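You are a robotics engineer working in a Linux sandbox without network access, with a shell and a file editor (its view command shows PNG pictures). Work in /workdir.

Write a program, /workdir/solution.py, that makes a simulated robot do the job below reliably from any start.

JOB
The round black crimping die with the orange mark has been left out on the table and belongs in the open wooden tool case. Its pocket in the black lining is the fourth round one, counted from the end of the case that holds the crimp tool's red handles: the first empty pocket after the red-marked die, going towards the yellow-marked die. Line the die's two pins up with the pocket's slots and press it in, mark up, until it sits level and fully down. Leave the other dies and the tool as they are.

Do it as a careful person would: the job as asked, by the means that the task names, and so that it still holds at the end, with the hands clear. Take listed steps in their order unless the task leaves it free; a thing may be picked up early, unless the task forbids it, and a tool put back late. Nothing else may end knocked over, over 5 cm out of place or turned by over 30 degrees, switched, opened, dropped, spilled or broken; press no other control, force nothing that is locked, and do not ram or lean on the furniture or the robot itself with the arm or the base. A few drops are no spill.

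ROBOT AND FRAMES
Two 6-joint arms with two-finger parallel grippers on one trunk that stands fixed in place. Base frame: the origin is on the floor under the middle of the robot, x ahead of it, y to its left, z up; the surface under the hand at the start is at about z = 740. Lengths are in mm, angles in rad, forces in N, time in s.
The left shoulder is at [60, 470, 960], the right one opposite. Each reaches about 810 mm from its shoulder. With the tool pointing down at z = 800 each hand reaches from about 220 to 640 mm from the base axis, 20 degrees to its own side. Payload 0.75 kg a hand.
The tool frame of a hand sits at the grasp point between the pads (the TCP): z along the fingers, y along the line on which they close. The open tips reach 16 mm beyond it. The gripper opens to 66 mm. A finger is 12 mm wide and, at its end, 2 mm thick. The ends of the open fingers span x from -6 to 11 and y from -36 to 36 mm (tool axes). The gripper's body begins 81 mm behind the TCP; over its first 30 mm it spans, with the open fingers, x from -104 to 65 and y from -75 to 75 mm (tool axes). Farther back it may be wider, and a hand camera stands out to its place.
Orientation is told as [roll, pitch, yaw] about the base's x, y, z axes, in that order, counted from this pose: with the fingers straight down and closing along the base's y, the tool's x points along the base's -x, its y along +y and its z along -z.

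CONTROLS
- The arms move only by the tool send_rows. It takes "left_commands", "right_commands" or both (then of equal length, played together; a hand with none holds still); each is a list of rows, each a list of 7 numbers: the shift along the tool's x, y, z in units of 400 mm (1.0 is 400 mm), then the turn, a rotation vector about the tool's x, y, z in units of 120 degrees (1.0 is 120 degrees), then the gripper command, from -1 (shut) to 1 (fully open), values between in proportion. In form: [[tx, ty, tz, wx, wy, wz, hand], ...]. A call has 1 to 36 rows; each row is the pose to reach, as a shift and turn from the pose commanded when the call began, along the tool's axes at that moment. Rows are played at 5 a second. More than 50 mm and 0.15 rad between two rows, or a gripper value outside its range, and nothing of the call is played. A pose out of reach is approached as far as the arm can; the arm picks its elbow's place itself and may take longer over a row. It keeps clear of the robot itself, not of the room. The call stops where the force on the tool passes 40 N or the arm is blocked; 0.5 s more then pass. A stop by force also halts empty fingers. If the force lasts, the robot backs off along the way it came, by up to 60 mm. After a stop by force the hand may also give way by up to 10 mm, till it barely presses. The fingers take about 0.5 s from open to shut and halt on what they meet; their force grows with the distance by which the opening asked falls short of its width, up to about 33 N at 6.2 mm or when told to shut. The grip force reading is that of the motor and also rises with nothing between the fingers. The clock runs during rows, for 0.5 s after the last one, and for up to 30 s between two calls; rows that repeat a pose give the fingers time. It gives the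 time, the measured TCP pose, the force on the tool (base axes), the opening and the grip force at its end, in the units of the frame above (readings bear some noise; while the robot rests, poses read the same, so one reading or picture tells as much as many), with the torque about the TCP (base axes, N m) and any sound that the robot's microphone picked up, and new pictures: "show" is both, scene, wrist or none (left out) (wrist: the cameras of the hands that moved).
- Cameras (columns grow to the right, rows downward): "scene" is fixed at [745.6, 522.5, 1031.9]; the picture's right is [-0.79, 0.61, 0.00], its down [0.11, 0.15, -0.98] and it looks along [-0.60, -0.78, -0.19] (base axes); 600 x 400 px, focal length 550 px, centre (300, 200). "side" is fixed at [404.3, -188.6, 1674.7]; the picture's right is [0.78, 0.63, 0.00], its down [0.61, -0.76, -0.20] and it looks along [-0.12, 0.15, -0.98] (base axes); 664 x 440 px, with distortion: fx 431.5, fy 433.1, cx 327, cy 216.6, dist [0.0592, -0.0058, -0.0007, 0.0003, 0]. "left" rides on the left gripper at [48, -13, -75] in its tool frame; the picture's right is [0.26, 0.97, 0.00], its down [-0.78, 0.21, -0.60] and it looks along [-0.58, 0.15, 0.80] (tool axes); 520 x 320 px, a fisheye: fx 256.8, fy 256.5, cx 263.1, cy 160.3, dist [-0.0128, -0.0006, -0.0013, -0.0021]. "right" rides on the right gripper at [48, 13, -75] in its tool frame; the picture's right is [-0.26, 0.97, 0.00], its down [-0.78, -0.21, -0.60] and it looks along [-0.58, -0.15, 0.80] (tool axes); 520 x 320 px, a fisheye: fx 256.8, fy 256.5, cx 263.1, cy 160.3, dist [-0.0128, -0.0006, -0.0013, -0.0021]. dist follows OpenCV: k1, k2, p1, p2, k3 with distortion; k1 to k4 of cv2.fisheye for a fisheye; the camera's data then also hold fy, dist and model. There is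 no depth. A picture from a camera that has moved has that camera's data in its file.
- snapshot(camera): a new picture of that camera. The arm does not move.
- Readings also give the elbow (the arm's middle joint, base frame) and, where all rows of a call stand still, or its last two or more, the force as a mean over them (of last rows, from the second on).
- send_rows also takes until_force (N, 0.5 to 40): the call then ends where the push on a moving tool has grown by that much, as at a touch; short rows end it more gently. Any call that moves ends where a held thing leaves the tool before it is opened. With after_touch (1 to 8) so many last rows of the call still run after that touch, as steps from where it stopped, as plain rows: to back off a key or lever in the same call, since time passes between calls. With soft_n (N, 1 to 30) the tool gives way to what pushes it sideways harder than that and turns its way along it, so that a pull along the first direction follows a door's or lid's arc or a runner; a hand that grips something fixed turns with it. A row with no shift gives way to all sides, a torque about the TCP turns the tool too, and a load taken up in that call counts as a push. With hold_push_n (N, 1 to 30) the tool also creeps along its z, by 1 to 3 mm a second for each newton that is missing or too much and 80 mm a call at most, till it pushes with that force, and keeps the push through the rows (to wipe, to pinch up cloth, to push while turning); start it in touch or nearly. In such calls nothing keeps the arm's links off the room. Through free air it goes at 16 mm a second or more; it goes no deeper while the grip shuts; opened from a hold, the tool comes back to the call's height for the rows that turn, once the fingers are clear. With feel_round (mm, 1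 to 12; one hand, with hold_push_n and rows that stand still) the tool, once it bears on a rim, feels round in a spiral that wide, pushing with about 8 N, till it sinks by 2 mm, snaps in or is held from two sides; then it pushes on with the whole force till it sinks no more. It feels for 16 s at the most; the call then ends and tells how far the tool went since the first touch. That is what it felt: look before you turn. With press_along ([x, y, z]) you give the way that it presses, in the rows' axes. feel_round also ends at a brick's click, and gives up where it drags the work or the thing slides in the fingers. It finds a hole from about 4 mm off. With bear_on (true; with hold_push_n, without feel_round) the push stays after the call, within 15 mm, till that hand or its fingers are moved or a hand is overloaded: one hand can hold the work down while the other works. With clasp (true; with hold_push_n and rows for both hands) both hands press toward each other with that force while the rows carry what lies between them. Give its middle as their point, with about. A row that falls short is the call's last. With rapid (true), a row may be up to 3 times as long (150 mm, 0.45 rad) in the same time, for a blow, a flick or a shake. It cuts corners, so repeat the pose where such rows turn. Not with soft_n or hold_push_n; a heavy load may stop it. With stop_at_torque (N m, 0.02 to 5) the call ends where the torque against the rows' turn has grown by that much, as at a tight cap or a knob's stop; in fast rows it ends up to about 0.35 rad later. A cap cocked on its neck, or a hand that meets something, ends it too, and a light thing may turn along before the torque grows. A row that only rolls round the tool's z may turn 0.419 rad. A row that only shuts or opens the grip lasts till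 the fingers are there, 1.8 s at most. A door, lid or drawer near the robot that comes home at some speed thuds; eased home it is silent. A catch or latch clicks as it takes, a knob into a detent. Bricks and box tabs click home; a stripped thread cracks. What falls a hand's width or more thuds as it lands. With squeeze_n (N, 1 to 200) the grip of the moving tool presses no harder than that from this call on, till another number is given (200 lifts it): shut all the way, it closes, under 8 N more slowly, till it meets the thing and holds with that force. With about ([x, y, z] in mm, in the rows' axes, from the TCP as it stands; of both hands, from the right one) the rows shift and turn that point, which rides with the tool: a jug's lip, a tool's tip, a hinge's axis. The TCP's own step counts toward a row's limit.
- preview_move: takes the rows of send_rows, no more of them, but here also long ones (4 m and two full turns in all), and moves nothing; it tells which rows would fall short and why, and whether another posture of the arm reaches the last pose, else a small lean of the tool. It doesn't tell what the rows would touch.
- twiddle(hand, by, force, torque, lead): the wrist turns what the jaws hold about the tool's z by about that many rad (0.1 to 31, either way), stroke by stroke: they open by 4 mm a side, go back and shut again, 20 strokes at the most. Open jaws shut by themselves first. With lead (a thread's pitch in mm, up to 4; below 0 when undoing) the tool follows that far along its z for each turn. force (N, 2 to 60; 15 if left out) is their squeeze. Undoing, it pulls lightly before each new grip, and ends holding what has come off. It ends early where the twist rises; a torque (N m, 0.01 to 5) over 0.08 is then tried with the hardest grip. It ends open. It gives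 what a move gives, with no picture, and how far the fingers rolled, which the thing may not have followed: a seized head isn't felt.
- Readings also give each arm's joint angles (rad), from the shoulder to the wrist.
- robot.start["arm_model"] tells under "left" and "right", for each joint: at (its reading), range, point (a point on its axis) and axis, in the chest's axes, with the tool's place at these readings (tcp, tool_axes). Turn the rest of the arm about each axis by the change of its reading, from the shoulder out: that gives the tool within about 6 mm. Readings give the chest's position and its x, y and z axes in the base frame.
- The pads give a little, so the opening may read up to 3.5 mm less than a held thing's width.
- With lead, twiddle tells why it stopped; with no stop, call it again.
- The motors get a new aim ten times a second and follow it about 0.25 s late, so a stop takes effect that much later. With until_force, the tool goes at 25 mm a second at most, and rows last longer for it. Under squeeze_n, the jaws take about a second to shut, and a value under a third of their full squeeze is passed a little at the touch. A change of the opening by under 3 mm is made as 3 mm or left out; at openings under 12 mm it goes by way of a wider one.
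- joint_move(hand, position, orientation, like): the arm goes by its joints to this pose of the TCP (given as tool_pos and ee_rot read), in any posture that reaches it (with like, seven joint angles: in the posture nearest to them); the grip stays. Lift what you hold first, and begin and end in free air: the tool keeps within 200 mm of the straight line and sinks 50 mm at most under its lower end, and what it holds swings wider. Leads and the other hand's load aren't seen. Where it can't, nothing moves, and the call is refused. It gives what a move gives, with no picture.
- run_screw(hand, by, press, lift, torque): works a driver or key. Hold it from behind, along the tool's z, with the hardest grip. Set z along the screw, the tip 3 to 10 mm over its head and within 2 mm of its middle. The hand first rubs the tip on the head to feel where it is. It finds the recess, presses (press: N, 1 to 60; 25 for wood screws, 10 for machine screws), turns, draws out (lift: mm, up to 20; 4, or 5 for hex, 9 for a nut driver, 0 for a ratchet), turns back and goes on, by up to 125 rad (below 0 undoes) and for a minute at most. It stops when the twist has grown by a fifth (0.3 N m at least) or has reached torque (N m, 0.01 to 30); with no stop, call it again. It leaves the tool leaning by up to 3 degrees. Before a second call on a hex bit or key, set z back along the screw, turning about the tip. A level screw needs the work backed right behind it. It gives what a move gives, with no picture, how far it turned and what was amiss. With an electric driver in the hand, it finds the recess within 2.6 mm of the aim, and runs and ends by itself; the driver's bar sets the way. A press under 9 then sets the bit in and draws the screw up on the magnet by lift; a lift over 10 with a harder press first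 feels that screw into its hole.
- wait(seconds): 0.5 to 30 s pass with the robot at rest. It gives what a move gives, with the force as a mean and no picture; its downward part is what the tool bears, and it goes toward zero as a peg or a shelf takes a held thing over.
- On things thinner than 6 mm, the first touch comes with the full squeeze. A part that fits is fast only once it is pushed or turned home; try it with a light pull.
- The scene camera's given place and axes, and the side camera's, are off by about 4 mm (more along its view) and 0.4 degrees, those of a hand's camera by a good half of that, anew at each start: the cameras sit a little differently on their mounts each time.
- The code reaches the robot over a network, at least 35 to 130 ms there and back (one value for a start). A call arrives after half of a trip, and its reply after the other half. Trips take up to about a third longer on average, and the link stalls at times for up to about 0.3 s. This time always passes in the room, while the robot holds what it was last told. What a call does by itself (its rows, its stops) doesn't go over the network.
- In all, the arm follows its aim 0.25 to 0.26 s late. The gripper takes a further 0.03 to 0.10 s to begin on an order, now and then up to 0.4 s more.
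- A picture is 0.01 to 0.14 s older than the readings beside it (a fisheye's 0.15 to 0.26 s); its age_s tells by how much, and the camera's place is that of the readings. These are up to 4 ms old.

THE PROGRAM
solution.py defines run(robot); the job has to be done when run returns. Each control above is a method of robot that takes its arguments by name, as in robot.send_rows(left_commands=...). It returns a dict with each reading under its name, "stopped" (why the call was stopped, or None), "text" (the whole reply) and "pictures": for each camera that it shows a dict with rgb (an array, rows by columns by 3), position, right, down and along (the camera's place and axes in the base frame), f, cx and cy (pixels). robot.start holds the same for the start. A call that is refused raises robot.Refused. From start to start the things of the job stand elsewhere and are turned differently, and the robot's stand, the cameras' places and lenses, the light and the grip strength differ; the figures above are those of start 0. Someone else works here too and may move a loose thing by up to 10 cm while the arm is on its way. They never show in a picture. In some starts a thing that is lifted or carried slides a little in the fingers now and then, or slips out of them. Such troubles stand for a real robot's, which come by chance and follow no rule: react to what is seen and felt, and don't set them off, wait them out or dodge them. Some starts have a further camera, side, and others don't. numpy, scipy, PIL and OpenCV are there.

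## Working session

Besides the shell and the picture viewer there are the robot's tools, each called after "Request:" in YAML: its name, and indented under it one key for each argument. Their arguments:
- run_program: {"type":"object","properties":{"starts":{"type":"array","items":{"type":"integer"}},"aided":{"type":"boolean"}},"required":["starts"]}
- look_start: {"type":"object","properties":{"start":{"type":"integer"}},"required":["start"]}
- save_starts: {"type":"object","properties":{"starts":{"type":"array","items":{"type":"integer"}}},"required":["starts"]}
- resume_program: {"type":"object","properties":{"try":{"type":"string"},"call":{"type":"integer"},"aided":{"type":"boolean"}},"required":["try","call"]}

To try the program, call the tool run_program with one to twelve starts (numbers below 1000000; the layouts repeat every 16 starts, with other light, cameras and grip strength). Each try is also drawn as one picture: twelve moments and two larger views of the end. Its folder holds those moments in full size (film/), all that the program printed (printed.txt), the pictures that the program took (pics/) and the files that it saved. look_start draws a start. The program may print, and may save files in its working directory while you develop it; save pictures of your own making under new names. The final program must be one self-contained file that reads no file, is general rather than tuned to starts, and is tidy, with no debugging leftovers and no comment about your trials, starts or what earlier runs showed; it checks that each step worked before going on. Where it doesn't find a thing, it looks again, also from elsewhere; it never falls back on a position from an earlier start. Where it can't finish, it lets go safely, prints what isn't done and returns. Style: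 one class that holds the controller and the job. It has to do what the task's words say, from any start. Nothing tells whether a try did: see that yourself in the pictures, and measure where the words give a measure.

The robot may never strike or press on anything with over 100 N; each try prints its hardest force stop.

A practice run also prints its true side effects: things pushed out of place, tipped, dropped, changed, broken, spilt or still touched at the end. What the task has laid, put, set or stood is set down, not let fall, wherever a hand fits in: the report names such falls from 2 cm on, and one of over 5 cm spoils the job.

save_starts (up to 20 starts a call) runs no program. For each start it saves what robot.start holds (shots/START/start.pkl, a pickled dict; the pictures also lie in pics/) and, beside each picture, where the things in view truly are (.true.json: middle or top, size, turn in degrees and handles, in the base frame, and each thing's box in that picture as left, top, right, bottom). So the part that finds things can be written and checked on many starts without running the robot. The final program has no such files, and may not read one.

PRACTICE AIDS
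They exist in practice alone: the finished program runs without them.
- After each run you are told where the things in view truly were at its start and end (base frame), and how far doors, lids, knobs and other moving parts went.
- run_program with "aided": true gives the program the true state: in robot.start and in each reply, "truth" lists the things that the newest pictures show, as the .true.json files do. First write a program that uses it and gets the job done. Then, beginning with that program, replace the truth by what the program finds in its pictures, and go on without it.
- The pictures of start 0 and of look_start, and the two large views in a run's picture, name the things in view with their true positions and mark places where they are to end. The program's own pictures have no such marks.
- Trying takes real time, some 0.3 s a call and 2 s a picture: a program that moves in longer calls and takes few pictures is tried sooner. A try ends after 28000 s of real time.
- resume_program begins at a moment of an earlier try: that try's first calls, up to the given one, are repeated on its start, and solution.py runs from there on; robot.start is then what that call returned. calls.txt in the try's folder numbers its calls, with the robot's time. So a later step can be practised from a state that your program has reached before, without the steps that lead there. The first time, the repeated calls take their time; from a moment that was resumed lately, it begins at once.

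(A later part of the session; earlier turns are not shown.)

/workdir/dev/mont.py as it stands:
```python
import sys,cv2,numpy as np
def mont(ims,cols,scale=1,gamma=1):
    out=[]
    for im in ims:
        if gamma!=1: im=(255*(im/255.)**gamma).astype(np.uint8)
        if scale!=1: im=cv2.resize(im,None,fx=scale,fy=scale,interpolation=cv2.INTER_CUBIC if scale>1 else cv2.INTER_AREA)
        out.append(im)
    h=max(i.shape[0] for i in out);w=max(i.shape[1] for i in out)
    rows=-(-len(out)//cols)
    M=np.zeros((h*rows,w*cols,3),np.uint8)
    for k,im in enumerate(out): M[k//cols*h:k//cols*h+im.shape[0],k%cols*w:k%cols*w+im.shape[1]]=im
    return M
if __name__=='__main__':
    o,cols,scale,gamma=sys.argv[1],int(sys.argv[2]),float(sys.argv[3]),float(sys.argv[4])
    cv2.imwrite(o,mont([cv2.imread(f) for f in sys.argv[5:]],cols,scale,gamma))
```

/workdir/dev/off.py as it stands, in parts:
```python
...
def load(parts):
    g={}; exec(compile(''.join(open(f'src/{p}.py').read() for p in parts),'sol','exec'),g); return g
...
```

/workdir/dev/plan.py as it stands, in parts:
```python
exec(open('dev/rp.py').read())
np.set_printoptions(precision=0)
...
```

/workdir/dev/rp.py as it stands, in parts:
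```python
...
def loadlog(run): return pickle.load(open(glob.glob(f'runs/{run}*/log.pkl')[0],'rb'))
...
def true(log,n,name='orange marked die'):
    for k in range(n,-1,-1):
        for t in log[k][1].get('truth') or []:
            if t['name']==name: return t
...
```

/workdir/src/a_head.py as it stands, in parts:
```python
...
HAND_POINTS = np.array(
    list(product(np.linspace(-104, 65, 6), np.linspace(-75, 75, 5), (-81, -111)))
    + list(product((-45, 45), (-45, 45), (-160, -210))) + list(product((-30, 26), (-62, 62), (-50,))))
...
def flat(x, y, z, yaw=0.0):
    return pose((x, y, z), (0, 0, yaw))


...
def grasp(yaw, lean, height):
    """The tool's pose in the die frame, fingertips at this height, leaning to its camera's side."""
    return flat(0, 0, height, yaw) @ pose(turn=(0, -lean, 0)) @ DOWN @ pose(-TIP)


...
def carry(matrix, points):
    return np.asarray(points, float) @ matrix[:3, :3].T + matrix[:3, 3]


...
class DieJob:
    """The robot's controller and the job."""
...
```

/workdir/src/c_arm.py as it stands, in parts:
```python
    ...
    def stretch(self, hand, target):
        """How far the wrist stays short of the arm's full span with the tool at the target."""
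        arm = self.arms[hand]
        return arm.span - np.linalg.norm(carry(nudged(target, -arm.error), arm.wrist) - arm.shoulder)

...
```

```bash
cd /workdir && sed -n 183,400p runs/009_start14/printed.txt | cut -c1-200 | grep -v '  top' | head -120
```

```text
166 held die [-0.8  1.3  0.7] rpy [  -0.2   -0.2 -179.8] in hand None
   TRUE 167 [488.0, 78.0, 766.0] -90.0 9 [756.0, 776.0]
   TRUE 168 [489.0, 78.0, 767.0] -90.0 9 [757.0, 777.0]
170 case left [488.3  76.4 762. ] rpy [0.  0.  0.6] share 0.89 n 274 score 0.76 err [-0.2  0.1] -0.5 tip [0.2 0.2 7.1]
170 held die [-0.7  0.2  2.3] rpy [   0.    -0.2 -179.9] in hand None
   TRUE 171 [490.0, 77.0, 763.0] -90.0 9 [753.0, 773.0]
   TRUE 172 [490.0, 77.0, 763.0] -90.0 8 [753.0, 773.0]
172 case left [488.4  76.6 762. ] rpy [0.  0.  0.6] share 0.87 n 246 score 0.74 err [-0.2  0.1] -0.6 tip [ 1.5 -0.4  3.2]
172 held die [ 0.6 -0.5 -1.6] rpy [   0.2    0.  -179.8] in hand None
174 case left [488.4  76.5 762. ] rpy [0.  0.  0.5] share 0.88 n 249 score 0.74 err [-0.2  0.1] -0.6 tip [ 1.8 -0.6  3. ]
174 held die [ 0.9 -0.6 -1.8] rpy [   0.2    0.1 -179.8] in hand None
   TRUE 175 [491.0, 77.0, 763.0] -90.0 8 [753.0, 773.0]
176 case left [488.4  76.5 762. ] rpy [0.  0.  0.6] share 0.87 n 246 score 0.74 err [-0.2  0.1] -0.6 tip [ 1.8 -0.6  3. ]
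176 held die [ 0.9 -0.6 -1.8] rpy [   0.2    0.2 -179.9] in hand None
178 case left [488.5  76.5 762. ] rpy [0.  0.  0.5] share 0.88 n 251 score 0.74 err [-0.2 -0. ] -0.5 tip [ 2.  -0.7  3. ]
178 held die [ 1.1 -0.8 -1.8] rpy [  0.1   0.3 179.9] in hand None
Starting the step again: the die does not enter the pocket.
   TRUE 179 [488.0, 78.0, 782.0] -90.0 9 [772.0, 792.0]
   TRUE 180 [518.0, -41.0, 788.0] -131.0 9 [778.0, 798.0]
   TRUE 181 [519.0, -40.0, 770.0] -131.0 9 [760.0, 780.0]
   TRUE 182 [518.0, -40.0, 768.0] -131.0 0 [762.0, 774.0]
195 case left [486.7  76.8 762. ] rpy [0.  0.  0.4] share 0.97 n 278 score 0.90 err [-0.4 -0. ] 0.4 tip [  33.6 -124.9   59.6]
198 case left [486.7  77.1 762. ] rpy [0.  0.  0.2] share 0.93 n 201 score 0.88 err [-0.2 -0.2] 0.7 tip [  31.6 -147.2   40.1]
201 case left [487.2  77.3 762. ] rpy [0.  0.  0.5] share 0.91 n 342 score 0.90 err [-0.4 -0.1] 0.7 tip [ 29.8 -84.8  41.8]
201 DIE [  28.9 -117.1    0. ] rpy [  0.    0.  139.1]
201 PLAN left side None lean 32.0 yaws [-40.9  -0. ] [0. 0. 0.] rpy [  0.   0. 180.]
205 case left [487.   77.2 762. ] rpy [0.  0.  0.5] share 0.97 n 227 score 0.90 err [-0.4 -0.1] 0.4 tip [  17.5 -108.    62.1]
208 case left [487.2  77.3 762. ] rpy [0.  0.  0.4] share 0.92 n 220 score 0.84 err [-0.3 -0.1] 0.6 tip [  29.6 -117.2   24.6]
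210 case left [487.1  77.1 762. ] rpy [0.  0.  0.4] share 0.91 n 220 score 0.77 err [-0.3 -0.1] 0.4 tip [  28.5 -116.1    4.3]
211 opening 28.6
212 case left [487.5  77.3 762. ] rpy [0.  0.  0.4] share 0.91 n 195 score 0.77 err [-0.4 -0.1] 0.4 tip [  28.1 -116.6    4.3]
212 held [ 4.4  0.1 19.6] rpy [180.   31.7   0.3]
   TRUE 213 [515.0, -38.0, 773.0] -131.0 1 [767.0, 780.0]
   TRUE 214 [518.0, -42.0, 785.0] -131.0 0 [779.0, 791.0]
   TRUE 215 [515.0, 68.0, 786.0] -131.0 1 [779.0, 792.0]
   TRUE 216 [518.0, 71.0, 783.0] -131.0 0 [777.0, 789.0]
   TRUE 217 [489.0, 78.0, 780.0] -90.0 1 [774.0, 786.0]
218 case left [488.5  76.6 762. ] rpy [0.  0.  0.5] share 0.87 n 342 score 0.79 err [-0.2  0.1] -0.7 tip [-1.   0.5 16.4]
218 held die [ 0.9  0.8 10.7] rpy [  0.   -1.4 179.2] in hand [ 3.7  0.2 21.5] rpy [-179.5   32.7    0.7]
   TRUE 219 [489.0, 76.0, 774.0] -89.0 1 [767.0, 780.0]
   TRUE 220 [489.0, 76.0, 773.0] -89.0 1 [767.0, 780.0]
   TRUE 221 [489.0, 75.0, 773.0] -89.0 1 [767.0, 780.0]
222 case left [488.5  76.2 762. ] rpy [0.  0.  0.5] share 0.89 n 313 score 0.76 err [-0.2  0.1] -0.6 tip [-1.6 -2.   9.6]
222 held die [ 0.8 -1.8  3.9] rpy [  0.5   0.4 179.8] in hand [ 3.5  0.2 21.8] rpy [-179.2   32.6    0.9]
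   TRUE 223 [488.0, 76.0, 772.0] -90.0 1 [766.0, 779.0]
224 case left [488.2  76.8 762. ] rpy [0.  0.  0.5] share 0.86 n 267 score 0.76 err [-0.1  0.1] -0.7 tip [-2.2 -1.1  8.4]
224 held die [ 0.1 -0.8  2.7] rpy [ -0.1   0.1 179.5] in hand [ 3.6  0.2 21.7] rpy [-179.1   32.6    1. ]
   TRUE 225 [489.0, 75.0, 769.0] -89.0 1 [762.0, 775.0]
   TRUE 226 [489.0, 75.0, 768.0] -89.0 1 [762.0, 775.0]
226 case left [488.2  76.6 762. ] rpy [0.  0.  0.6] share 0.86 n 251 score 0.74 err [-0.2  0.2] -0.3 tip [-1.3 -2.6  5. ]
226 held die [ 1.1 -2.4 -0.7] rpy [  0.5   0.3 179.5] in hand [ 3.5  0.2 21.8] rpy [-178.9   32.7    1.2]
228 case left [488.2  76.6 762. ] rpy [0.  0.  0.5] share 0.87 n 254 score 0.74 err [-0.1  0.1] -0.5 tip [-1.  -1.9  4.4]
228 held die [ 1.3 -1.7 -1.3] rpy [  0.5   0.2 179.9] in hand [ 3.5  0.1 21.7] rpy [-178.8   32.7    1.2]
   TRUE 229 [489.0, 75.0, 768.0] -89.0 1 [761.0, 775.0]
230 case left [488.3  76.6 762. ] rpy [0.  0.  0.5] share 0.85 n 248 score 0.73 err [-0.1  0.1] -0.6 tip [-1.  -1.9  4.3]
230 held die [ 1.6 -1.7 -1.5] rpy [  0.5   0.3 179.8] in hand [ 3.4  0.2 22. ] rpy [-178.7   32.6    1.4]
   TRUE 231 [489.0, 76.0, 768.0] -89.0 1 [761.0, 775.0]
232 case left [488.3  76.7 762. ] rpy [0.  0.  0.6] share 0.88 n 257 score 0.73 err [-0.2  0.1] -0.5 tip [-1.  -1.9  4.3]
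232 held die [ 1.4 -1.7 -1.5] rpy [  0.6   0.3 180. ] in hand [ 3.5  0.1 21.9] rpy [-178.7   32.6    1.3]
   TRUE 233 [487.0, 79.0, 768.0] -89.0 1 [762.0, 775.0]
   TRUE 234 [486.0, 77.0, 771.0] -89.0 1 [765.0, 778.0]
   TRUE 235 [487.0, 76.0, 772.0] -89.0 1 [766.0, 779.0]
236 case left [488.2  76.7 762. ] rpy [0.  0.  0.5] share 0.87 n 271 score 0.75 err [-0.2  0.2] -0.6 tip [-3.1 -1.4  8.4]
236 held die [-0.8 -1.1  2.6] rpy [ -0.2  -0.1 179.9] in hand [ 3.5  0.1 21.8] rpy [-178.8   32.6    1.3]
   TRUE 237 [488.0, 77.0, 772.0] -89.0 1 [766.0, 779.0]
238 case left [488.3  76.5 762. ] rpy [0.  0.  0.5] share 0.89 n 286 score 0.75 err [-0.2  0.1] -0.5 tip [-2.3 -0.8  8.7]
238 held die [ 0.1 -0.6  3. ] rpy [ -0.1   0.  179.9] in hand [ 3.5  0.1 21.8] rpy [-178.7   32.6    1.4]
   TRUE 239 [488.0, 77.0, 770.0] -89.0 1 [764.0, 777.0]
240 case left [488.5  76.9 762. ] rpy [0.  0.  0.5] share 0.90 n 272 score 0.74 err [-0.1  0.1] -0.4 tip [-1.6 -0.8  6.7]
240 held die [ 0.7 -0.6  1. ] rpy [  0.    0.1 179.7] in hand [ 3.6  0.1 21.7] rpy [-178.7   32.7    1.4]
   TRUE 241 [488.0, 77.0, 770.0] -89.0 1 [763.0, 776.0]
242 case left [488.4  76.7 762. ] rpy [0.  0.  0.6] share 0.87 n 262 score 0.74 err [-0.2  0.2] -0.6 tip [-1.7 -0.4  5.9]
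242 held die [ 0.6 -0.2  0.2] rpy [  0.1  -0.  179.9] in hand [ 3.5  0.1 21.8] rpy [-178.8   32.7    1.3]
   TRUE 243 [488.0, 77.0, 768.0] -89.0 1 [762.0, 775.0]
244 case left [488.3  76.6 762. ] rpy [0.  0.  0.5] share 0.88 n 247 score 0.73 err [-0.2  0.1] -0.5 tip [-2.2 -0.4  4.3]
244 held die [ 0.4 -0.1 -1.6] rpy [   0.     0.  -179.9] in hand [ 3.4  0.2 22. ] rpy [-178.9   32.6    1.2]
   TRUE 245 [487.0, 75.0, 768.0] -89.0 1 [762.0, 775.0]
246 case left [488.3  76.4 762. ] rpy [0.  0.  0.6] share 0.88 n 250 score 0.73 err [-0.2  0. ] -0.6 tip [-2.6 -1.9  4.5]
246 held die [-0.2 -1.6 -1.3] rpy [  0.1   0.3 179.9] in hand [ 3.5  0.1 21.8] rpy [-178.8   32.7    1.2]
   TRUE 247 [487.0, 78.0, 768.0] -89.0 1 [762.0, 775.0]
   TRUE 248 [487.0, 78.0, 770.0] -89.0 1 [763.0, 776.0]
   TRUE 249 [488.0, 77.0, 773.0] -89.0 1 [766.0, 779.0]
250 case left [488.5  76.3 762. ] rpy [0.  0.  0.5] share 0.91 n 296 score 0.75 err [-0.2  0.2] -0.6 tip [-2.3 -0.   8.7]
250 held die [0.  0.2 3. ] rpy [  -0.    -0.1 -179.7] in hand [ 3.5  0.1 21.8] rpy [-178.7   32.6    1.2]
   TRUE 251 [489.0, 76.0, 772.0] -89.0 1 [765.0, 779.0]
252 case left [488.1  76.6 762. ] rpy [0.  0.  0.5] share 0.87 n 298 score 0.75 err [-0.2  0.1] -0.6 tip [-1.1 -1.6  8.4]
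252 held die [ 1.4 -1.4  2.6] rpy [  0.4   0.5 179.8] in hand [ 3.4  0.1 21.9] rpy [-178.8   32.6    1.2]
   TRUE 253 [488.0, 76.0, 771.0] -89.0 1 [765.0, 778.0]
254 case left [488.2  76.5 762. ] rpy [0.  0.  0.6] share 0.88 n 277 score 0.75 err [-0.2  0.1] -0.7 tip [-1.8 -1.4  7.4]
254 held die [ 0.9 -1.2  1.5] rpy [  0.5   0.3 179.8] in hand [ 3.3  0.2 22.1] rpy [-178.7   32.5    1.2]
   TRUE 255 [488.0, 76.0, 770.0] -89.0 1 [764.0, 777.0]
256 case left [488.2  76.7 762. ] rpy [0.  0.  0.5] share 0.87 n 265 score 0.74 err [-0.1  0.1] -0.6 tip [-2.5 -0.8  6.6]
256 held die [ 0.1 -0.6  0.8] rpy [  0.3   0.1 179.9] in hand [ 3.4  0.2 22. ] rpy [-178.8   32.5    1.3]
   TRUE 257 [488.0, 77.0, 771.0] -89.0 1 [764.0, 777.0]
258 case left [488.3  76.8 762. ] rpy [0.  0.  0.6] share 0.88 n 273 score 0.75 err [-0.1  0. ] -0.7 tip [-1.8 -0.2  6.9]
258 held die [0.7 0.  1.1] rpy [   0.3    0.3 -179.8] in hand [ 3.5  0.1 21.9] rpy [-178.7   32.6    1.3]
   TRUE 259 [488.0, 77.0, 774.0] -89.0 1 [767.0, 781.0]
   TRUE 260 [487.0, 77.0, 774.0] -89.0 1 [767.0, 780.0]
   TRUE 261 [488.0, 77.0, 775.0] -89.0 1 [768.0, 782.0]
   TRUE 262 [488.0, 77.0, 775.0] -89.0 1 [769.0, 782.0]
262 case left [488.8  76.4 762. ] rpy [0.  0.  0.5] share 0.90 n 322 score 0.76 err [-0.3  0.1] -1.2 tip [-2.1 -0.3 10.7]
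262 held die [ 0.2 -0.1  5.1] rpy [  0.1   0.1 180. ] in hand [ 3.5  0.1 21.7] rpy [-178.8   32.6    1.3]
   TRUE 263 [489.0, 76.0, 770.0] -89.0 1 [764.0, 777.0]
264 case left [488.1  76.5 762. ] rpy [0.  0.  0.5] share 0.90 n 280 score 0.75 err [-0.1  0.1] -0.6 tip [-0.8 -1.3  6.7]
264 held die [ 1.6 -1.1  1. ] rpy [  0.    0.3 180. ] in hand [ 3.5  0.1 21.8] rpy [-178.8   32.6    1.2]
   TRUE 265 [488.0, 77.0, 767.0] -89.0 1 [760.0, 774.0]
266 case left [488.5  76.7 762. ] rpy [0.  0.  0.5] share 0.87 n 238 score 0.72 err [-0.2  0.1] -0.6 tip [-2.  -0.4  3.3]
266 held die [ 0.4 -0.2 -2.5] rpy [  0.2   0.2 179.7] in hand [ 3.5  0.2 21.8] rpy [-178.9   32.6    1.2]
   TRUE 268 [488.0, 77.0, 757.0] -89.0 0 [751.0, 763.0]
273 case left [488.2  76.8 762. ] rpy [0.  0.  0.8] share 0.91 n 368 score 0.93 err [-0.8  0.2] 0.3 tip [ 2.1 -0.2 61.4]
275 case left [488.2  76.9 762. ] rpy [0.  0.  0.7] share 0.90 n 368 score 0.91 err [-0.6  0.2] 0.4 tip [ -3.4 -23.9  41.4]
277 case left [488.6  77.1 762. ] rpy [0.  0.  0.6] share 0.90 n 247 score 0.90 err [-0.8 -0. ] 0.0 tip [-8.  38.3 36.3]
277 DIE [ -1.1  -0.1 -11.8] rpy [   0.4   -2.3 -179.4]
283 case left [488.4  77.2 762. ] rpy [0.  0.  0.7] share 0.89 n 277 score 0.89 err [-0.8  0.2] 0.3 tip [ 0.3  0.7 10.8]
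286 case left [488.5  77.4 762. ] rpy [0.  0.  0.7] share 0.89 n 239 score 0.90 err [-0.7  0.1] 0.1 tip [-1.1 -0.8  3.4]
   TRUE 287 [489.0, 76.0, 757.0] -89.0 0 [751.0, 763.0]
   TRUE 288 [490.0, 76.0, 757.0] -89.0 0 [751.0, 763.0]
288 pressed [-10.2, 8.5, 18.6] [-11.19, 10.34, 19.11]
289 case left [488.6  77.7 762. ] rpy [0.  0.  0.8] share 0.87 n 229 score 0.89 err [-0.7  0.1] 0.4 tip [-0.2 -1.4  0.4]
294 case left [488.2  76.7 762. ] rpy [0.  0.  0.8] share 0.93 n 372 score 0.93 err [-0.7  0.2] 0.3 tip [ 0.2  0.3 62. ]
```

```bash
cd /workdir && sed -n 1,34p runs/009_start14/printed.txt | cut -c1-220; python3 - <<'E'
exec(open('dev/rp.py').read())
log=loadlog('009_start14')
for n in (28,30,31,32,47,49):
    print(n,log[n][0],log[n][1]['text'][:900].replace('\n',' | '))
    print()
E
```

```text
   TRUE 1 [529.0, -262.0, 746.0] 29.0 0 [740.0, 752.0]
7 case left [488.3  76.2 762. ] rpy [0.  0.  0.7] share 0.98 n 567 score 0.91 err [-0.5  0.2] 0.8 tip [-11.5 -41.6 190.3]
11 mount [ 45.6 -12.3 -72.6] [ 49.1  13.3 -74. ] {'right', 'left'}
13 case right [490.2  78.9 762. ] rpy [ 0.   0.  -0.6] share 0.98 n 362 score 0.87 err [-0.7  0.5] -1.6 tip [  25.2 -108.2   64.7]
18 found [ 528.7 -264.   734.9] rpy [ -0.2  -1.3 -61.2] 0.91982806 0.952755905511811
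18 DIE [  42.3 -342.5  -22. ] rpy [  0.    0.  -60.5]
18 PLAN right side 0 lean 21.0 yaws [-60.5 104.3] [ 29.  -75.    3.3] rpy [ -9.2  -6.8 100.6]
21 die ('[ 528.5 -263.5  740. ] rpy [  0.    0.  -61.2]', 'share 1.00 n 158 score 0.92', 'err', array([-1.6,  0. ]), 1.5, 'tip', array([-9.7,  0.7, 70.2]))
24 die ('[ 528.3 -262.9  740. ] rpy [  0.    0.  -61.3]', 'share 0.97 n 184 score 0.91', 'err', array([-2. ,  0.1]), 1.2, 'tip', array([ 0.1, -0.7, 20.3]))
27 die ('[ 527.9 -262.7  740. ] rpy [  0.    0.  -61.5]', 'share 0.92 n 182 score 0.88', 'err', array([-1.9, -0.1]), 0.7, 'tip', array([0.1, 0.2, 3.3]))
   TRUE 28 [528.0, -263.0, 746.0] 29.0 0 [740.0, 752.0]
28 opening 28.6
29 die ('[ 527.6 -263.   740. ] rpy [  0.    0.  -61.6]', 'share 0.93 n 148 score 0.84', 'err', array([-1.8, -0.3]), 0.6, 'tip', array([0.1, 0.3, 3.2]))
29 held [ 3.7 -0.3 18.7] rpy [ 179.3  -21.  -179.6]
   TRUE 30 [527.0, -263.0, 760.0] 29.0 0 [753.0, 766.0]
   TRUE 31 [519.0, -219.0, 760.0] 133.0 5 [752.0, 769.0]
   STOP 32 stopped in row 5 (right hand): the held thing left the tool; the commanded pose is now the measured one | 
   TRUE 32 [521.0, -213.0, 746.0] 147.0 0 [740.0, 752.0]
Starting the step again: the right hand has lost its hold on the die.
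38 found [ 523.6 -214.6  737.9] rpy [-0.5 -0.9 56.9] 0.9189775 0.8396946564885496
38 DIE [  36.7 -293.1  -22. ] rpy [ 0.   0.  57.5]
38 PLAN right side 270 lean 27.0 yaws [-32.5  40. ] [ 29. -55.   0.] rpy [  0.   0. 130.]
40 die ('[ 520.8 -213.   740. ] rpy [ 0.   0.  56.8]', 'share 0.82 n 141 score 0.92', 'err', array([-2.4, -0.2]), 1.5, 'tip', array([ 3.3, 10.2, 66. ]))
43 die ('[ 520.4 -211.9  740. ] rpy [ 0.   0.  56.5]', 'share 0.77 n 159 score 0.91', 'err', array([-2.7,  0.2]), 0.9, 'tip', array([ 1.5, -0.4, 20. ]))
46 die ('[ 520.  -211.3  740. ] rpy [ 0.   0.  56.3]', 'share 0.73 n 151 score 0.86', 'err', array([-2.7,  0.1]), 0.6, 'tip', array([ 0.9, -2.2,  4.9]))
   TRUE 47 [521.0, -212.0, 746.0] 147.0 1 [740.0, 753.0]
47 opening 53.2
48 die ('[ 520.8 -210.1  740. ] rpy [ 0.   0.  55.6]', 'share 0.74 n 137 score 0.85', 'err', array([-2.7,  0.3]), 0.4, 'tip', array([-0.6, -1.8,  4.7]))
48 held [ 6.1  0.6 19. ] rpy [-152.9   -0.5   90.5]
   STOP 49 stopped in row 6 (right hand): the held thing left the tool; the commanded pose is now the measured one | 
   TRUE 49 [519.0, -213.0, 746.0] 146.0 0 [740.0, 752.0]
Starting the step again: the right hand has lost its hold on the die.
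55 found [ 520.8 -217.7  737.2] rpy [-1.1 -0.1 56. ] 0.9178932 0.8625954198473282
55 DIE [  33.9 -296.3  -22. ] rpy [ 0.   0.  56.6]
28 send_rows time: 42.1 | left_tool_pos: [328.4, 379.3, 1025.3] | left_ee_rot: [-0.009, -0.019, -0.002] | left_ft_force: [0.5, -1.7, -0.7] | left_mean force: [1.29, -0.96, -1.82] | left_moment: [0.02, -0.2, -0.02] | left_opening: 66.0 | left_gripper_force: 0.0 | left_joint angles: [0.325, -0.255, 0.0, 1.96, 0.003, 1.417, 0.321] | left_elbow: [42.9, 476.0, 1265.0] | right_tool_pos: [526.1, -260.1, 758.1] | right_ee_rot: [0.021, -0.337, -1.075] | right_ft_force: [-9.4, -5.2, 5.1] | right_mean force: [-8.01, -4.31, 5.06] | right_moment: [0.12, -0.28, 0.21] | right_opening: 28.6 | right_gripper_force: 33.0 | right_joint angles: [0.553, 0.829, 0.0, 1.354, -0.403, 0.995, 1.852] | right_elbow: [282.0, -332.9, 1119.0] | right joints allow a turn about the tool's z of: [1.222, -4.887] | chest position: [0.1, -0.0, 960.0] | chest axes: [[1.0, 0.0, 0.0], [0.0, 1.0, 0.0], [0.0, 0.0, 1.0]]

30 send_rows time: 44.2 | left_tool_pos: [328.6, 379.3, 1025.5] | left_ee_rot: [-0.009, -0.019, -0.002] | left_ft_force: [0.6, -0.5, -2.1] | left_moment: [0.02, -0.19, 0.04] | left_opening: 66.0 | left_gripper_force: 0.2 | left_joint angles: [0.325, -0.255, 0.0, 1.96, 0.003, 1.417, 0.321] | left_elbow: [42.9, 476.0, 1265.0] | right_tool_pos: [525.2, -260.6, 771.9] | right_ee_rot: [0.016, -0.335, -1.075] | right_ft_force: [15.4, 9.8, -9.4] | right_moment: [0.2, -0.32, 0.11] | right_opening: 28.6 | right_gripper_force: 32.9 | right_joint angles: [0.552, 0.799, 0.0, 1.358, -0.394, 1.025, 1.84] | right_elbow: [278.1, -334.8, 1126.2] | right joints allow a turn about the tool's z of: [1.222, -4.887] | chest position: [0.1, -0.0, 960.0] | chest axes: [[1.0, 0.0, 0.0], [0.0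, 1.0, 0.0], [0.0, 0.0, 1.0]]

31 send_rows time: 49.0 | left_tool_pos: [328.6, 379.3, 1025.8] | left_ee_rot: [-0.009, -0.019, -0.002] | left_ft_force: [1.7, -0.5, -1.5] | left_moment: [-0.01, -0.14, 0.02] | left_opening: 66.0 | left_gripper_force: 0.2 | left_joint angles: [0.325, -0.255, 0.0, 1.96, 0.003, 1.417, 0.321] | left_elbow: [42.9, 476.0, 1265.0] | right_tool_pos: [518.4, -220.3, 778.1] | right_ee_rot: [0.04, -0.378, 0.702] | right_ft_force: [-15.3, -5.9, 3.1] | right_moment: [0.07, -0.34, -0.03] | right_opening: 28.6 | right_gripper_force: 33.2 | right_joint angles: [0.449, 0.646, 0.0, 1.655, 0.278, 0.499, -0.482] | right_elbow: [265.9, -371.1, 1164.1] | right joints allow a turn about the tool's z of: [3.491, -2.443] | chest position: [0.1, -0.0, 960.0] | chest axes: [[1.0, 0.0, 0.0], [0.0, 1.0, 0.0], [0.0, 0.0, 1.0]]

32 send_rows time: 51.0 | left_tool_pos: [328.6, 379.4, 1025.8] | left_ee_rot: [-0.009, -0.019, -0.002] | left_ft_force: [1.5, 0.4, 2.1] | left_moment: [0.13, 0.26, -0.01] | left_opening: 66.0 | left_gripper_force: 0.0 | left_joint angles: [0.325, -0.255, 0.0, 1.96, 0.003, 1.417, 0.321] | left_elbow: [42.9, 476.0, 1265.0] | right_tool_pos: [518.0, -211.0, 778.4] | right_ee_rot: [0.028, -0.391, 1.159] | right_ft_force: [0.8, 0.1, 0.4] | right_moment: [0.02, 0.33, 0.1] | right_opening: 0.0 | right_gripper_force: 26.0 | right_joint angles: [0.408, 0.696, 0.0, 1.555, 0.468, 0.67, -1.094] | right_elbow: [279.0, -376.0, 1151.9] | right joints allow a turn about the tool's z of: [4.014, -1.92] | chest position: [0.1, -0.0, 960.0] | chest axes: [[1.0, 0.0, 0.0], [0.0, 1.0, 0.0], [0.0, 0.0, 1.0]] | stopped in row 5 (right hand): the held thing left the tool; the commanded pose is now the measured one

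47 send_rows time: 75.2 | left_tool_pos: [328.5, 379.2, 1025.5] | left_ee_rot: [-0.011, -0.021, -0.002] | left_ft_force: [-0.1, -0.1, 0.9] | left_mean force: [0.56, -0.36, 0.23] | left_moment: [0.03, 0.02, 0.01] | left_opening: 66.0 | left_gripper_force: 0.1 | left_joint angles: [0.325, -0.257, 0.0, 1.962, 0.003, 1.415, 0.321] | left_elbow: [42.9, 476.0, 1265.0] | right_tool_pos: [517.8, -208.9, 759.3] | right_ee_rot: [0.051, -0.45, -0.611] | right_ft_force: [-4.6, -4.0, 6.4] | right_mean force: [-3.55, -3.89, 6.11] | right_moment: [0.03, -0.06, 0.11] | right_opening: 53.2 | right_gripper_force: 32.9 | right_joint angles: [0.672, 0.787, 0.0, 1.471, -0.602, 0.789, 1.681] | right_elbow: [259.0, -312.1, 1129.0] | right joints allow a turn about the tool's z of: [1.396, -4.712] | chest position: [-0.0, -0.0, 960.0] | chest axes: [[1.0, 0.0, 0.0001], [0.0, 1.0, 0.0], [-0.0001, 0.0, 1.0]]

49 send_rows time: 77.8 | left_tool_pos: [328.5, 379.2, 1025.5] | left_ee_rot: [-0.011, -0.021, -0.002] | left_ft_force: [1.0, -0.3, 0.3] | left_moment: [0.01, 0.06, 0.02] | left_opening: 66.0 | left_gripper_force: 0.2 | left_joint angles: [0.325, -0.257, 0.0, 1.962, 0.003, 1.415, 0.321] | left_elbow: [42.9, 476.0, 1265.0] | right_tool_pos: [517.4, -208.8, 774.6] | right_ee_rot: [0.047, -0.452, -0.611] | right_ft_force: [5.5, 5.4, 0.5] | right_moment: [-0.29, 0.18, -0.11] | right_opening: 0.0 | right_gripper_force: 25.8 | right_joint angles: [0.674, 0.756, 0.0, 1.471, -0.586, 0.82, 1.658] | right_elbow: [254.8, -315.2, 1137.0] | right joints allow a turn about the tool's z of: [1.396, -4.712] | chest position: [0.1, -0.0, 960.0] | chest axes: [[1.0, 0.0, 0.0], [0.0, 1.0, 0.0], [0.0, 0.0, 1.0]] | stopped in row 6 (right hand): the held thing left the tool; the commanded pose is now the measured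 one
```

```bash
cd /workdir && for r in 008_start1 009_start0 009_start11; do echo == $r; awk '/PLAN left side None/{f=1} f' runs/$r/printed.txt | grep -E 'held die|TRUE|pressed|DIE|PLAN|Start' | cut -c1-130; done
```

```text
== 008_start1
== 009_start0
49 PLAN left side None lean 12.0 yaws [-90.7  -0. ] [0. 0. 0.] rpy [  0.   0. 180.]
   TRUE 65 [419.0, -18.0, 772.0] 180.0 1 [766.0, 779.0]
   TRUE 66 [419.0, -18.0, 772.0] -180.0 1 [765.0, 778.0]
   TRUE 67 [418.0, -18.0, 772.0] 180.0 1 [766.0, 779.0]
   TRUE 68 [415.0, 69.0, 776.0] 179.0 1 [770.0, 783.0]
   TRUE 69 [416.0, 68.0, 781.0] 180.0 0 [775.0, 787.0]
   TRUE 70 [392.0, 76.0, 789.0] -90.0 1 [782.0, 795.0]
   TRUE 71 [391.0, 75.0, 788.0] -90.0 1 [782.0, 795.0]
   TRUE 72 [392.0, 76.0, 789.0] -90.0 1 [782.0, 795.0]
73 held die [ 1.7 -1.  19.6] rpy [  0.9  -0.2 179.9] in hand [ 4.1  0.1 22.3] rpy [-179.9   12.9    0.1]
   TRUE 74 [392.0, 75.0, 778.0] -89.0 1 [772.0, 785.0]
   TRUE 75 [389.0, 76.0, 771.0] -90.0 0 [765.0, 777.0]
   TRUE 76 [391.0, 76.0, 771.0] -90.0 1 [765.0, 778.0]
   TRUE 77 [390.0, 76.0, 771.0] -90.0 1 [765.0, 778.0]
77 held die [ 0.4 -0.4  2.3] rpy [ -0.1   0.2 179.9] in hand [ 4.   0.1 22.4] rpy [-179.9   12.7    0.1]
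   TRUE 78 [390.0, 76.0, 768.0] -90.0 1 [761.0, 774.0]
79 held die [ 0.2 -1.1 -1.2] rpy [   0.2    0.1 -180. ] in hand [ 4.1  0.1 22.3] rpy [-179.9   12.8    0.1]
   TRUE 80 [390.0, 76.0, 765.0] -90.0 0 [759.0, 772.0]
81 held die [-0.4 -0.8 -3.7] rpy [  0.2   0.1 179.9] in hand [ 4.   0.1 22.4] rpy [-179.9   12.5    0.2]
   TRUE 82 [391.0, 76.0, 764.0] -90.0 0 [757.0, 770.0]
   TRUE 83 [391.0, 76.0, 757.0] -90.0 0 [751.0, 763.0]
92 DIE [ -0.1  -0.8 -12.1] rpy [  -0.4   -2.7 -179.5]
102 pressed [-10.7, 11.9, 19.0] [-10.3, 11.76, 19.04]
   TRUE 104 [392.0, 75.0, 757.0] -90.0 0 [751.0, 763.0]
112 DIE [  0.7  -1.5 -11.9] rpy [   0.6   -2.2 -179.6]
== 009_start11
61 PLAN left side None lean 20.0 yaws [-59.8  -0. ] [0. 0. 0.] rpy [  0.   0. 180.]
   TRUE 73 [518.0, 19.0, 768.0] -149.0 0 [762.0, 774.0]
   TRUE 75 [519.0, 20.0, 775.0] -149.0 0 [769.0, 781.0]
   TRUE 76 [517.0, 19.0, 780.0] -149.0 0 [774.0, 786.0]
   TRUE 77 [519.0, 67.0, 782.0] -149.0 0 [776.0, 788.0]
   TRUE 78 [493.0, 74.0, 791.0] -91.0 1 [785.0, 798.0]
   TRUE 79 [493.0, 74.0, 791.0] -90.0 1 [784.0, 797.0]
   TRUE 80 [490.0, 74.0, 784.0] -90.0 0 [778.0, 790.0]
81 held die [-0.  -2.3 14.5] rpy [  0.5  -0.7 179.2] in hand [ 4.2  0.1 21.7] rpy [-179.8   21.1    0.4]
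   TRUE 82 [490.0, 77.0, 771.0] -90.0 1 [764.0, 777.0]
   TRUE 83 [488.0, 76.0, 769.0] -90.0 1 [763.0, 776.0]
   TRUE 84 [489.0, 77.0, 770.0] -90.0 1 [763.0, 776.0]
85 held die [-0.5  0.7  0.5] rpy [ -0.2  -0.1 179.8] in hand [ 4.1  0.1 21.8] rpy [-179.7   21.     0.5]
   TRUE 86 [489.0, 77.0, 768.0] -90.0 1 [762.0, 775.0]
87 held die [-0.1  0.8 -1.6] rpy [ -0.3   0.1 179.8] in hand [ 3.9  0.2 22.1] rpy [-179.8   20.8    0.4]
   TRUE 88 [489.0, 77.0, 766.0] -90.0 1 [760.0, 773.0]
89 held die [-0.3  0.1 -2.9] rpy [   0.1   -0.  -179.9] in hand [ 4.1  0.1 21.7] rpy [-179.8   20.9    0.4]
   TRUE 90 [491.0, 77.0, 765.0] -89.0 1 [758.0, 771.0]
   TRUE 91 [491.0, 78.0, 757.0] -90.0 0 [751.0, 763.0]
100 DIE [ -0.1   0.9 -11.9] rpy [  -0.8   -3.2 -179.4]
   TRUE 111 [492.0, 76.0, 757.0] -90.0 0 [751.0, 763.0]
111 pressed [8.4, -7.4, 20.2] [6.16, -6.13, 20.29]
123 DIE [  1.4  -0.6 -11.7] rpy [   0.5   -2.2 -179.6]
```

```bash
cd /workdir && python3 - <<'E'
exec(open('dev/rp.py').read())
for r in sorted(os.listdir('runs')):
    try: log=loadlog(r)
    except Exception as e: print(r,'nolog'); continue
    seq=[]
    for n,(a,rep,st) in enumerate(log[:30]):
        for t in rep.get('truth') or []:
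            if t['name']=='orange marked die':
                k=(t['centre'],t['yaw'])
                if not seq or seq[-1][1]!=k: seq.append((n,k,rep.get('time')))
    print(r,seq[:3])
for i in range(16):
    T={}
    for f in glob.glob(f'shots/{i}/pics/*.true.json'):
        for t in json.load(open(f))['things']: T[t['name']]=t
    c=np.array(T['red marked die']['centre'])-[1,36,-5]; d=T['orange marked die']
    print(i,c[:2],d['centre'][:2],(np.array(d['centre'])-c)[:2],d['yaw']-90, 'Rdist %.0f'%np.hypot(d['centre'][0]-60,d['centre'][1]+470))
print({k:(v['centre'],v.get('size'),v.get('yaw')) for k,v in T.items()})
E
```

```text
Traceback (most recent call last):
  File "<stdin>", line 6, in <module>
ValueError: not enough values to unpack (expected 3, got 2)
```

```bash
cd /workdir && ls runs/009_start10 runs/009_start10/film | head -40; cat runs/009_start10/printed.txt | head -20 | cut -c1-200
```

```text
runs/009_start10:
calls.txt
film
film.png
log.pkl
pics
printed.txt
solution.py

runs/009_start10/film:
00_0s.png
01_19s.png
02_35s.png
03_53s.png
04_69s.png
05_89s.png
06_106s.png
07_126s.png
08_146s.png
09_173s.png
10_198s.png
11_229s.png
   TRUE 1 [569.0, -142.0, 746.0] 6.0 0 [740.0, 752.0]
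6 case left [488.1 174.1 762. ] rpy [ 0.   0.  -1.3] share 0.93 n 548 score 0.91 err [2.2 0.3] 0.5 tip [-12.9 -44.3 183.3]
10 mount [ 50.5 -11.7 -78.5] [ 46.4  11.9 -74.9] {'left', 'right'}
12 case right [491.7 176.5 762. ] rpy [ 0.   0.  -0.8] share 0.98 n 515 score 0.83 err [-0.3 -0. ] 1.1 tip [  20.4 -103.9   73.6]
14 found [ 569.5 -143.8  743.5] rpy [ -0.7  -2.8 -85.6] 0.8145766 0.961038961038961
14 DIE [  82.2 -319.2  -22. ] rpy [  0.    0.  -84.9]
14 PLAN right side 180 lean 18.0 yaws [ 95.1 -76.6] [  50. -400.  -22.] rpy [  0.    0.  103.4]
   TRUE 15 [602.0, -86.0, 746.0] 7.0 0 [740.0, 752.0]
   TRUE 16 [606.0, -79.0, 746.0] 7.0 0 [740.0, 752.0]
17 die None
Starting the step again: the die is not seen where it was.
26 found [609.1 -79.2 739.5] rpy [ -0.5  -0.6 -84.5] 0.8659014 0.9416666666666667
26 DIE [ 120.9 -254.   -22. ] rpy [  0.    0.  -83.8]
Starting the step again: neither hand finds a way to take the die.
34 found [609.2 -80.2 736.5] rpy [ -0.6  -0.7 -84. ] 0.89030564 0.9112903225806451
34 DIE [ 121.  -255.1  -22. ] rpy [  0.    0.  -83.2]
Starting the step again: neither hand finds a way to take the die.
42 found [608.6 -80.6 737. ] rpy [ -1.   -0.8 -84.8] 0.8903596 0.8870967741935484
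42 DIE [ 120.4 -255.5  -22. ] rpy [  0.   0. -84.]
Starting the step again: neither hand finds a way to take the die.
```

```bash
cd /workdir && python3 - <<'E'
exec(open('dev/rp.py').read())
for r in sorted(os.listdir('runs')):
    try: log=loadlog(r)
    except Exception as e: print(r,'nolog'); continue
    seq=[]
    for n,e in enumerate(log[:30]):
        rep=e[1]
        for t in rep.get('truth') or []:
            if t['name']=='orange marked die':
                k=(t['centre'],t['yaw'])
                if not seq or seq[-1][1]!=k: seq.append((n,k,rep.get('time')))
    print(r,seq[:3])
for i in range(16):
    T={}
    for f in glob.glob(f'shots/{i}/pics/*.true.json'):
        for t in json.load(open(f))['things']: T[t['name']]=t
    c=np.array(T['red marked die']['centre'])-[1,36,-5]; d=T['orange marked die']
    print(i,c[:2],d['centre'][:2],(np.array(d['centre'])-c)[:2],d['yaw']-90, 'Rdist %.0f'%np.hypot(d['centre'][0]-60,d['centre'][1]+470))
print({k:(v['centre'],v.get('size'),v.get('yaw')) for k,v in T.items()})
E
```

```text
002_start0 [(0, ([461.0, -288.0, 746.0], -53.0), 0.0)]
003_start1 [(0, ([513.0, -208.0, 746.0], 55.0), 0.0)]
004_start1 [(0, ([513.0, -208.0, 746.0], 55.0), 0.0), (14, ([479.0, -272.0, 746.0], 59.0), 19.8)]
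005_start1 [(0, ([513.0, -208.0, 746.0], 55.0), 0.0), (21, ([512.0, -209.0, 778.0], 55.0), 25.9), (22, ([513.0, -208.0, 785.0], 56.0), 26.9)]
006_start1 [(0, ([513.0, -208.0, 746.0], 55.0), 0.0), (19, ([514.0, -208.0, 746.0], 55.0), 23.8), (21, ([512.0, -208.0, 780.0], 55.0), 26.1)]
007_start10 nolog
007_start11 nolog
007_start15 nolog
008_start1 [(0, ([513.0, -208.0, 746.0], 55.0), 0.0), (17, ([467.0, -124.0, 746.0], 50.0), 26.9)]
009_start0 [(0, ([461.0, -288.0, 746.0], -53.0), 0.0), (25, ([460.0, -288.0, 761.0], -52.0), 35.4), (26, ([440.0, -216.0, 765.0], -154.0), 40.0)]
009_start10 [(0, ([569.0, -142.0, 746.0], 6.0), 0.0), (15, ([602.0, -86.0, 746.0], 7.0), 28.9), (16, ([606.0, -79.0, 746.0], 7.0), 30.5)]
009_start11 [(0, ([672.0, -260.0, 746.0], 162.0), 0.0)]
009_start14 [(0, ([529.0, -262.0, 746.0], 29.0), 0.0), (28, ([528.0, -263.0, 746.0], 29.0), 42.1)]
0 [390.  77.] [461.0, -288.0] [  71. -365.] -143.0 Rdist 440
1 [390. 177.] [513.0, -208.0] [ 123. -385.] -35.0 Rdist 523
2 [440. 127.] [608.0, -224.0] [ 168. -351.] 45.0 Rdist 601
3 [440. 127.] [564.0, -249.0] [ 124. -376.] -129.0 Rdist 550
4 [390. 127.] [550.0, -267.0] [ 160. -394.] -160.0 Rdist 530
5 [440. 177.] [479.0, -172.0] [  39. -349.] -98.0 Rdist 514
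6 [440.  77.] [542.0, -311.0] [ 102. -388.] 78.0 Rdist 508
7 [440.  77.] [563.0, -268.0] [ 123. -345.] 18.0 Rdist 542
8 [440. 127.] [525.0, -298.0] [  85. -425.] -45.0 Rdist 496
9 [440. 127.] [536.0, -300.0] [  96. -427.] -104.0 Rdist 505
10 [490. 177.] [569.0, -142.0] [  79. -319.] -84.0 Rdist 606
11 [490.  77.] [672.0, -260.0] [ 182. -337.] 72.0 Rdist 647
12 [440.  77.] [484.0, -271.0] [  44. -348.] 59.0 Rdist 468
13 [390. 127.] [552.0, -218.0] [ 162. -345.] -166.0 Rdist 553
14 [490.  77.] [529.0, -262.0] [  39. -339.] -61.0 Rdist 513
15 [490. 127.] [582.0, -238.0] [  92. -365.] -185.0 Rdist 571Traceback (most recent call last):
  File "<stdin>", line 19, in <module>
KeyError: 'centre'
```

View /workdir/runs/009_start10/film.png

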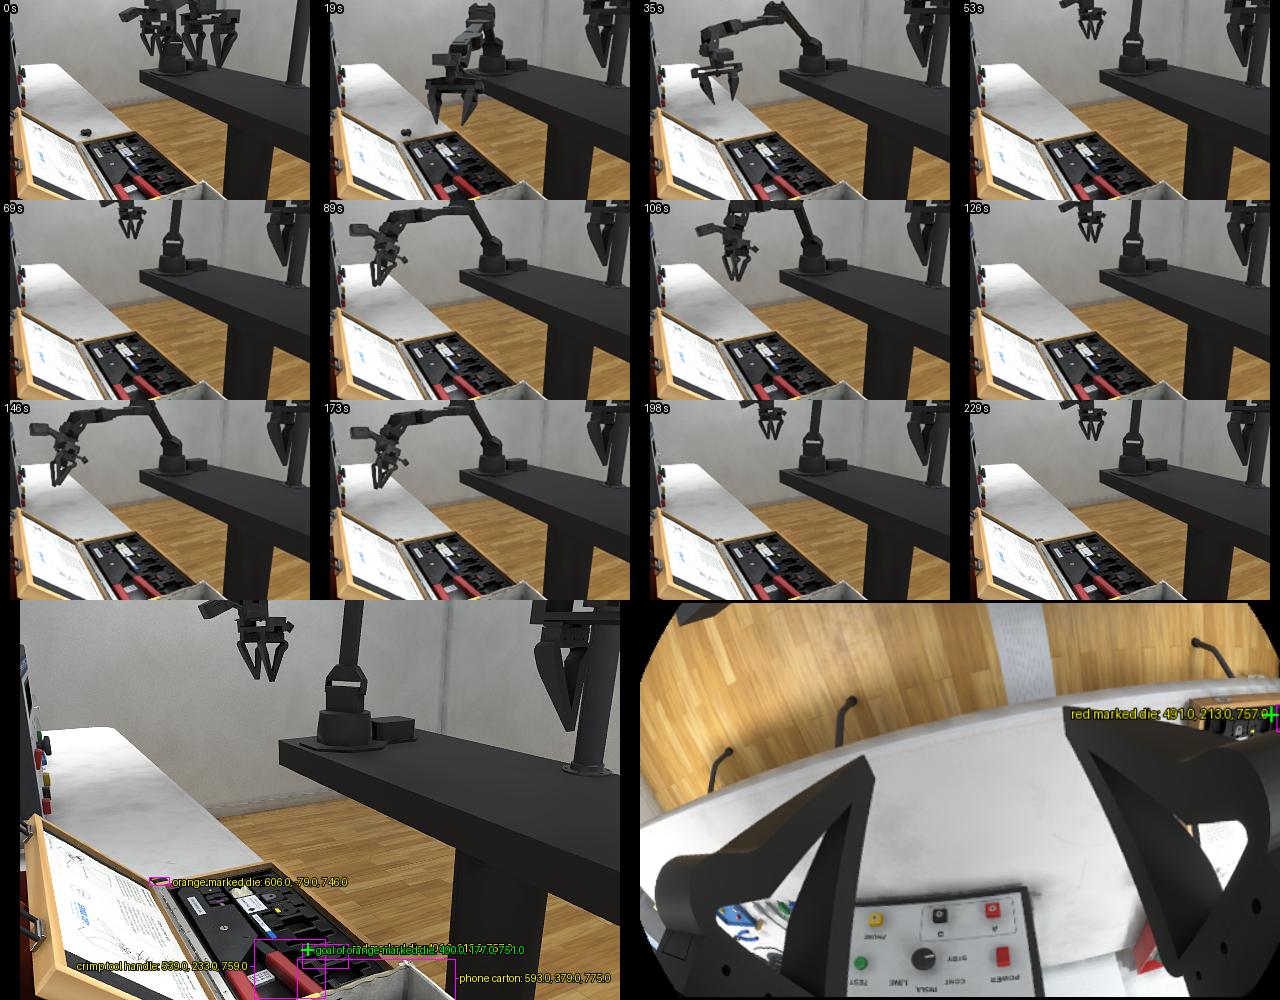

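```bash
cd /workdir && python3 - <<'E'
import json,glob
T={}
for f in glob.glob(f'shots/10/pics/*.true.json'):
    for t in json.load(open(f))['things']: T[t['name']]=t
for k,v in T.items(): print({a:b for a,b in v.items() if a not in('box',)})
E
ls runs/009_start10/pics | head -30
```

```text
{'name': 'orange marked die', 'centre': [569.0, -142.0, 746.0], 'size': [30.0, 54.0, 12.0], 'yaw': 6.0, 'tilt': 0, 'foot_top_z': [740.0, 752.0]}
{'name': 'fourth die pocket', 'top': [490.0, 177.0, 751.0], 'size': [33.0, 30.0], 'yaw': -90.0}
{'name': 'red marked die', 'centre': [491.0, 213.0, 757.0], 'size': [30.0, 54.0, 12.0], 'yaw': -90.0, 'tilt': 0, 'foot_top_z': [751.0, 763.0]}
{'name': 'yellow marked die', 'centre': [490.0, 102.0, 757.0], 'size': [30.0, 54.0, 12.0], 'yaw': -90.0, 'tilt': 0, 'foot_top_z': [751.0, 763.0]}
{'name': 'crimp tool handle', 'centre': [539.0, 233.0, 759.0], 'moves': 'turns', 'axis': [0.0, 0.0, -1.0], 'pivot': [555.0, 146.0, 759.0], 'now': -0.0, 'shut_open': [0.0, 13.0]}
{'name': 'small hex key', 'centre': [493.0, -2.0, 752.0], 'size': [19.0, 54.0, 3.0], 'yaw': -90.0, 'tilt': 0, 'foot_top_z': [751.0, 754.0]}
{'name': 'crimp tool case', 'centre': [527.0, 144.0, 755.0], 'size': [360.0, 180.0, 30.0], 'yaw': -90.0, 'tilt': 0, 'foot_top_z': [740.0, 770.0]}
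{'name': 'locator die', 'centre': [482.0, 63.0, 757.0], 'size': [30.0, 40.0, 12.0], 'yaw': -90.0, 'tilt': 0, 'foot_top_z': [751.0, 763.0]}
{'name': 'crimp gauge', 'centre': [566.0, 210.0, 753.0], 'size': [18.0, 24.0, 4.0], 'yaw': -84.0, 'tilt': 0, 'foot_top_z': [751.0, 755.0]}
{'name': 'spare screw packet', 'centre': [517.0, 28.0, 757.0], 'size': [27.0, 28.0, 13.0], 'yaw': -90.0, 'tilt': 0, 'foot_top_z': [751.0, 764.0]}
{'name': 'crimp tool', 'centre': [572.0, 145.0, 759.0], 'size': [314.0, 58.0, 16.0], 'yaw': -90.0, 'tilt': 0, 'foot_top_z': [751.0, 767.0]}
{'name': 'test phone cord', 'centre': [525.0, 379.0, 769.0], 'corners': [[565.0, 348.0, 777.0], [570.0, 416.0, 782.0], [481.0, 415.0, 762.0], [480.0, 349.0, 747.0]], 'top_z': 782.0}
{'name': 'crimp ram', 'centre': [555.0, 45.0, 758.0], 'moves': 'slides', 'axis': [0.0, -1.0, 0.0], 'now': -0.0, 'shut_open': [0.0, 4.0]}
{'name': 'red jumper wire', 'centre': [531.0, 361.0, 745.0], 'corners': [[601.0, 338.0, 745.0], [490.0, 408.0, 745.0], [492.0, 360.0, 745.0], [601.0, 338.0, 745.0]], 'top_z': 745.0}
{'name': 'instruction sheet', 'centre': [686.0, 134.0, 824.0], 'corners': [[742.0, -8.0, 876.0], [742.0, 276.0, 876.0], [630.0, 276.0, 772.0], [630.0, -8.0, 773.0]], 'top_z': 876.0, 'own_corners': [[742.0, -8.0, 876.0], [742.0, 276.0, 876.0], [630.0, 276.0, 772.0], [630.0, -8.0, 773.0]], 'lies_open': 0.76}
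{'name': 'case lid', 'centre': [692.0, 144.0, 821.0], 'handles': [[755.0, 145.0, 882.0]], 'moves': 'turns', 'axis': [0.0, 1.0, 0.0], 'pivot': [618.0, 145.0, 770.0], 'now': 137.0, 'shut_open': [0.0, 137.0]}
000_left.json
000_left.png
000_right.json
000_right.png
000_scene.json
000_scene.png
000_side.json
000_side.png
002_left.json
002_left.png
005_left.json
005_left.png
007_left.json
007_left.png
012_right.json
012_right.png
015_right.json
015_right.png
017_right.json
017_right.png
021_right.json
021_right.png
033_right.json
033_right.png
041_right.json
041_right.png
043_right.json
043_right.png
050_right.json
050_right.png
```

```bash
cd /workdir && python3 - <<'E'
exec(open('dev/rp.py').read())
st=pickle.load(open(f'shots/10/start.pkl','rb'))
j=DieJob(SimpleNamespace(start=st)); a=j.arms['right']
print(a.wrist,a.span,a.shoulder,np.degrees(a.limits))
for lean in range(0,62,5):
    out=[]
    for spare in (28,14,6):
        for d in range(900,400,-2):
            T=flat(60+d,-470,740)@grasp(0,np.radians(lean),4)
            if j.stretch('right',T)>spare: break
        out.append(d)
    print(lean,out,'low point %.0f'%(carry(T,HAND_POINTS)[:,2].min()-740))
E
```

```text
[  -0.06    0.06 -199.82] 605.9062772993349 [  60.  -469.9  959.9] [[-175.  175.]
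 [-104.   70.]
 [   2.  178.]
 [-175.  175.]
 [-105.  126.]
 [-175.  175.]]
0 [574, 588, 596] low point 70
5 [594, 608, 616] low point 67
10 [612, 626, 634] low point 65
15 [630, 644, 652] low point 61
20 [648, 662, 670] low point 58
25 [666, 680, 688] low point 54
30 [682, 696, 704] low point 49
35 [698, 712, 720] low point 44
40 [712, 726, 734] low point 38
45 [724, 738, 746] low point 28
50 [736, 750, 758] low point 18
55 [744, 760, 768] low point 8
60 [752, 766, 774] low point -2
```

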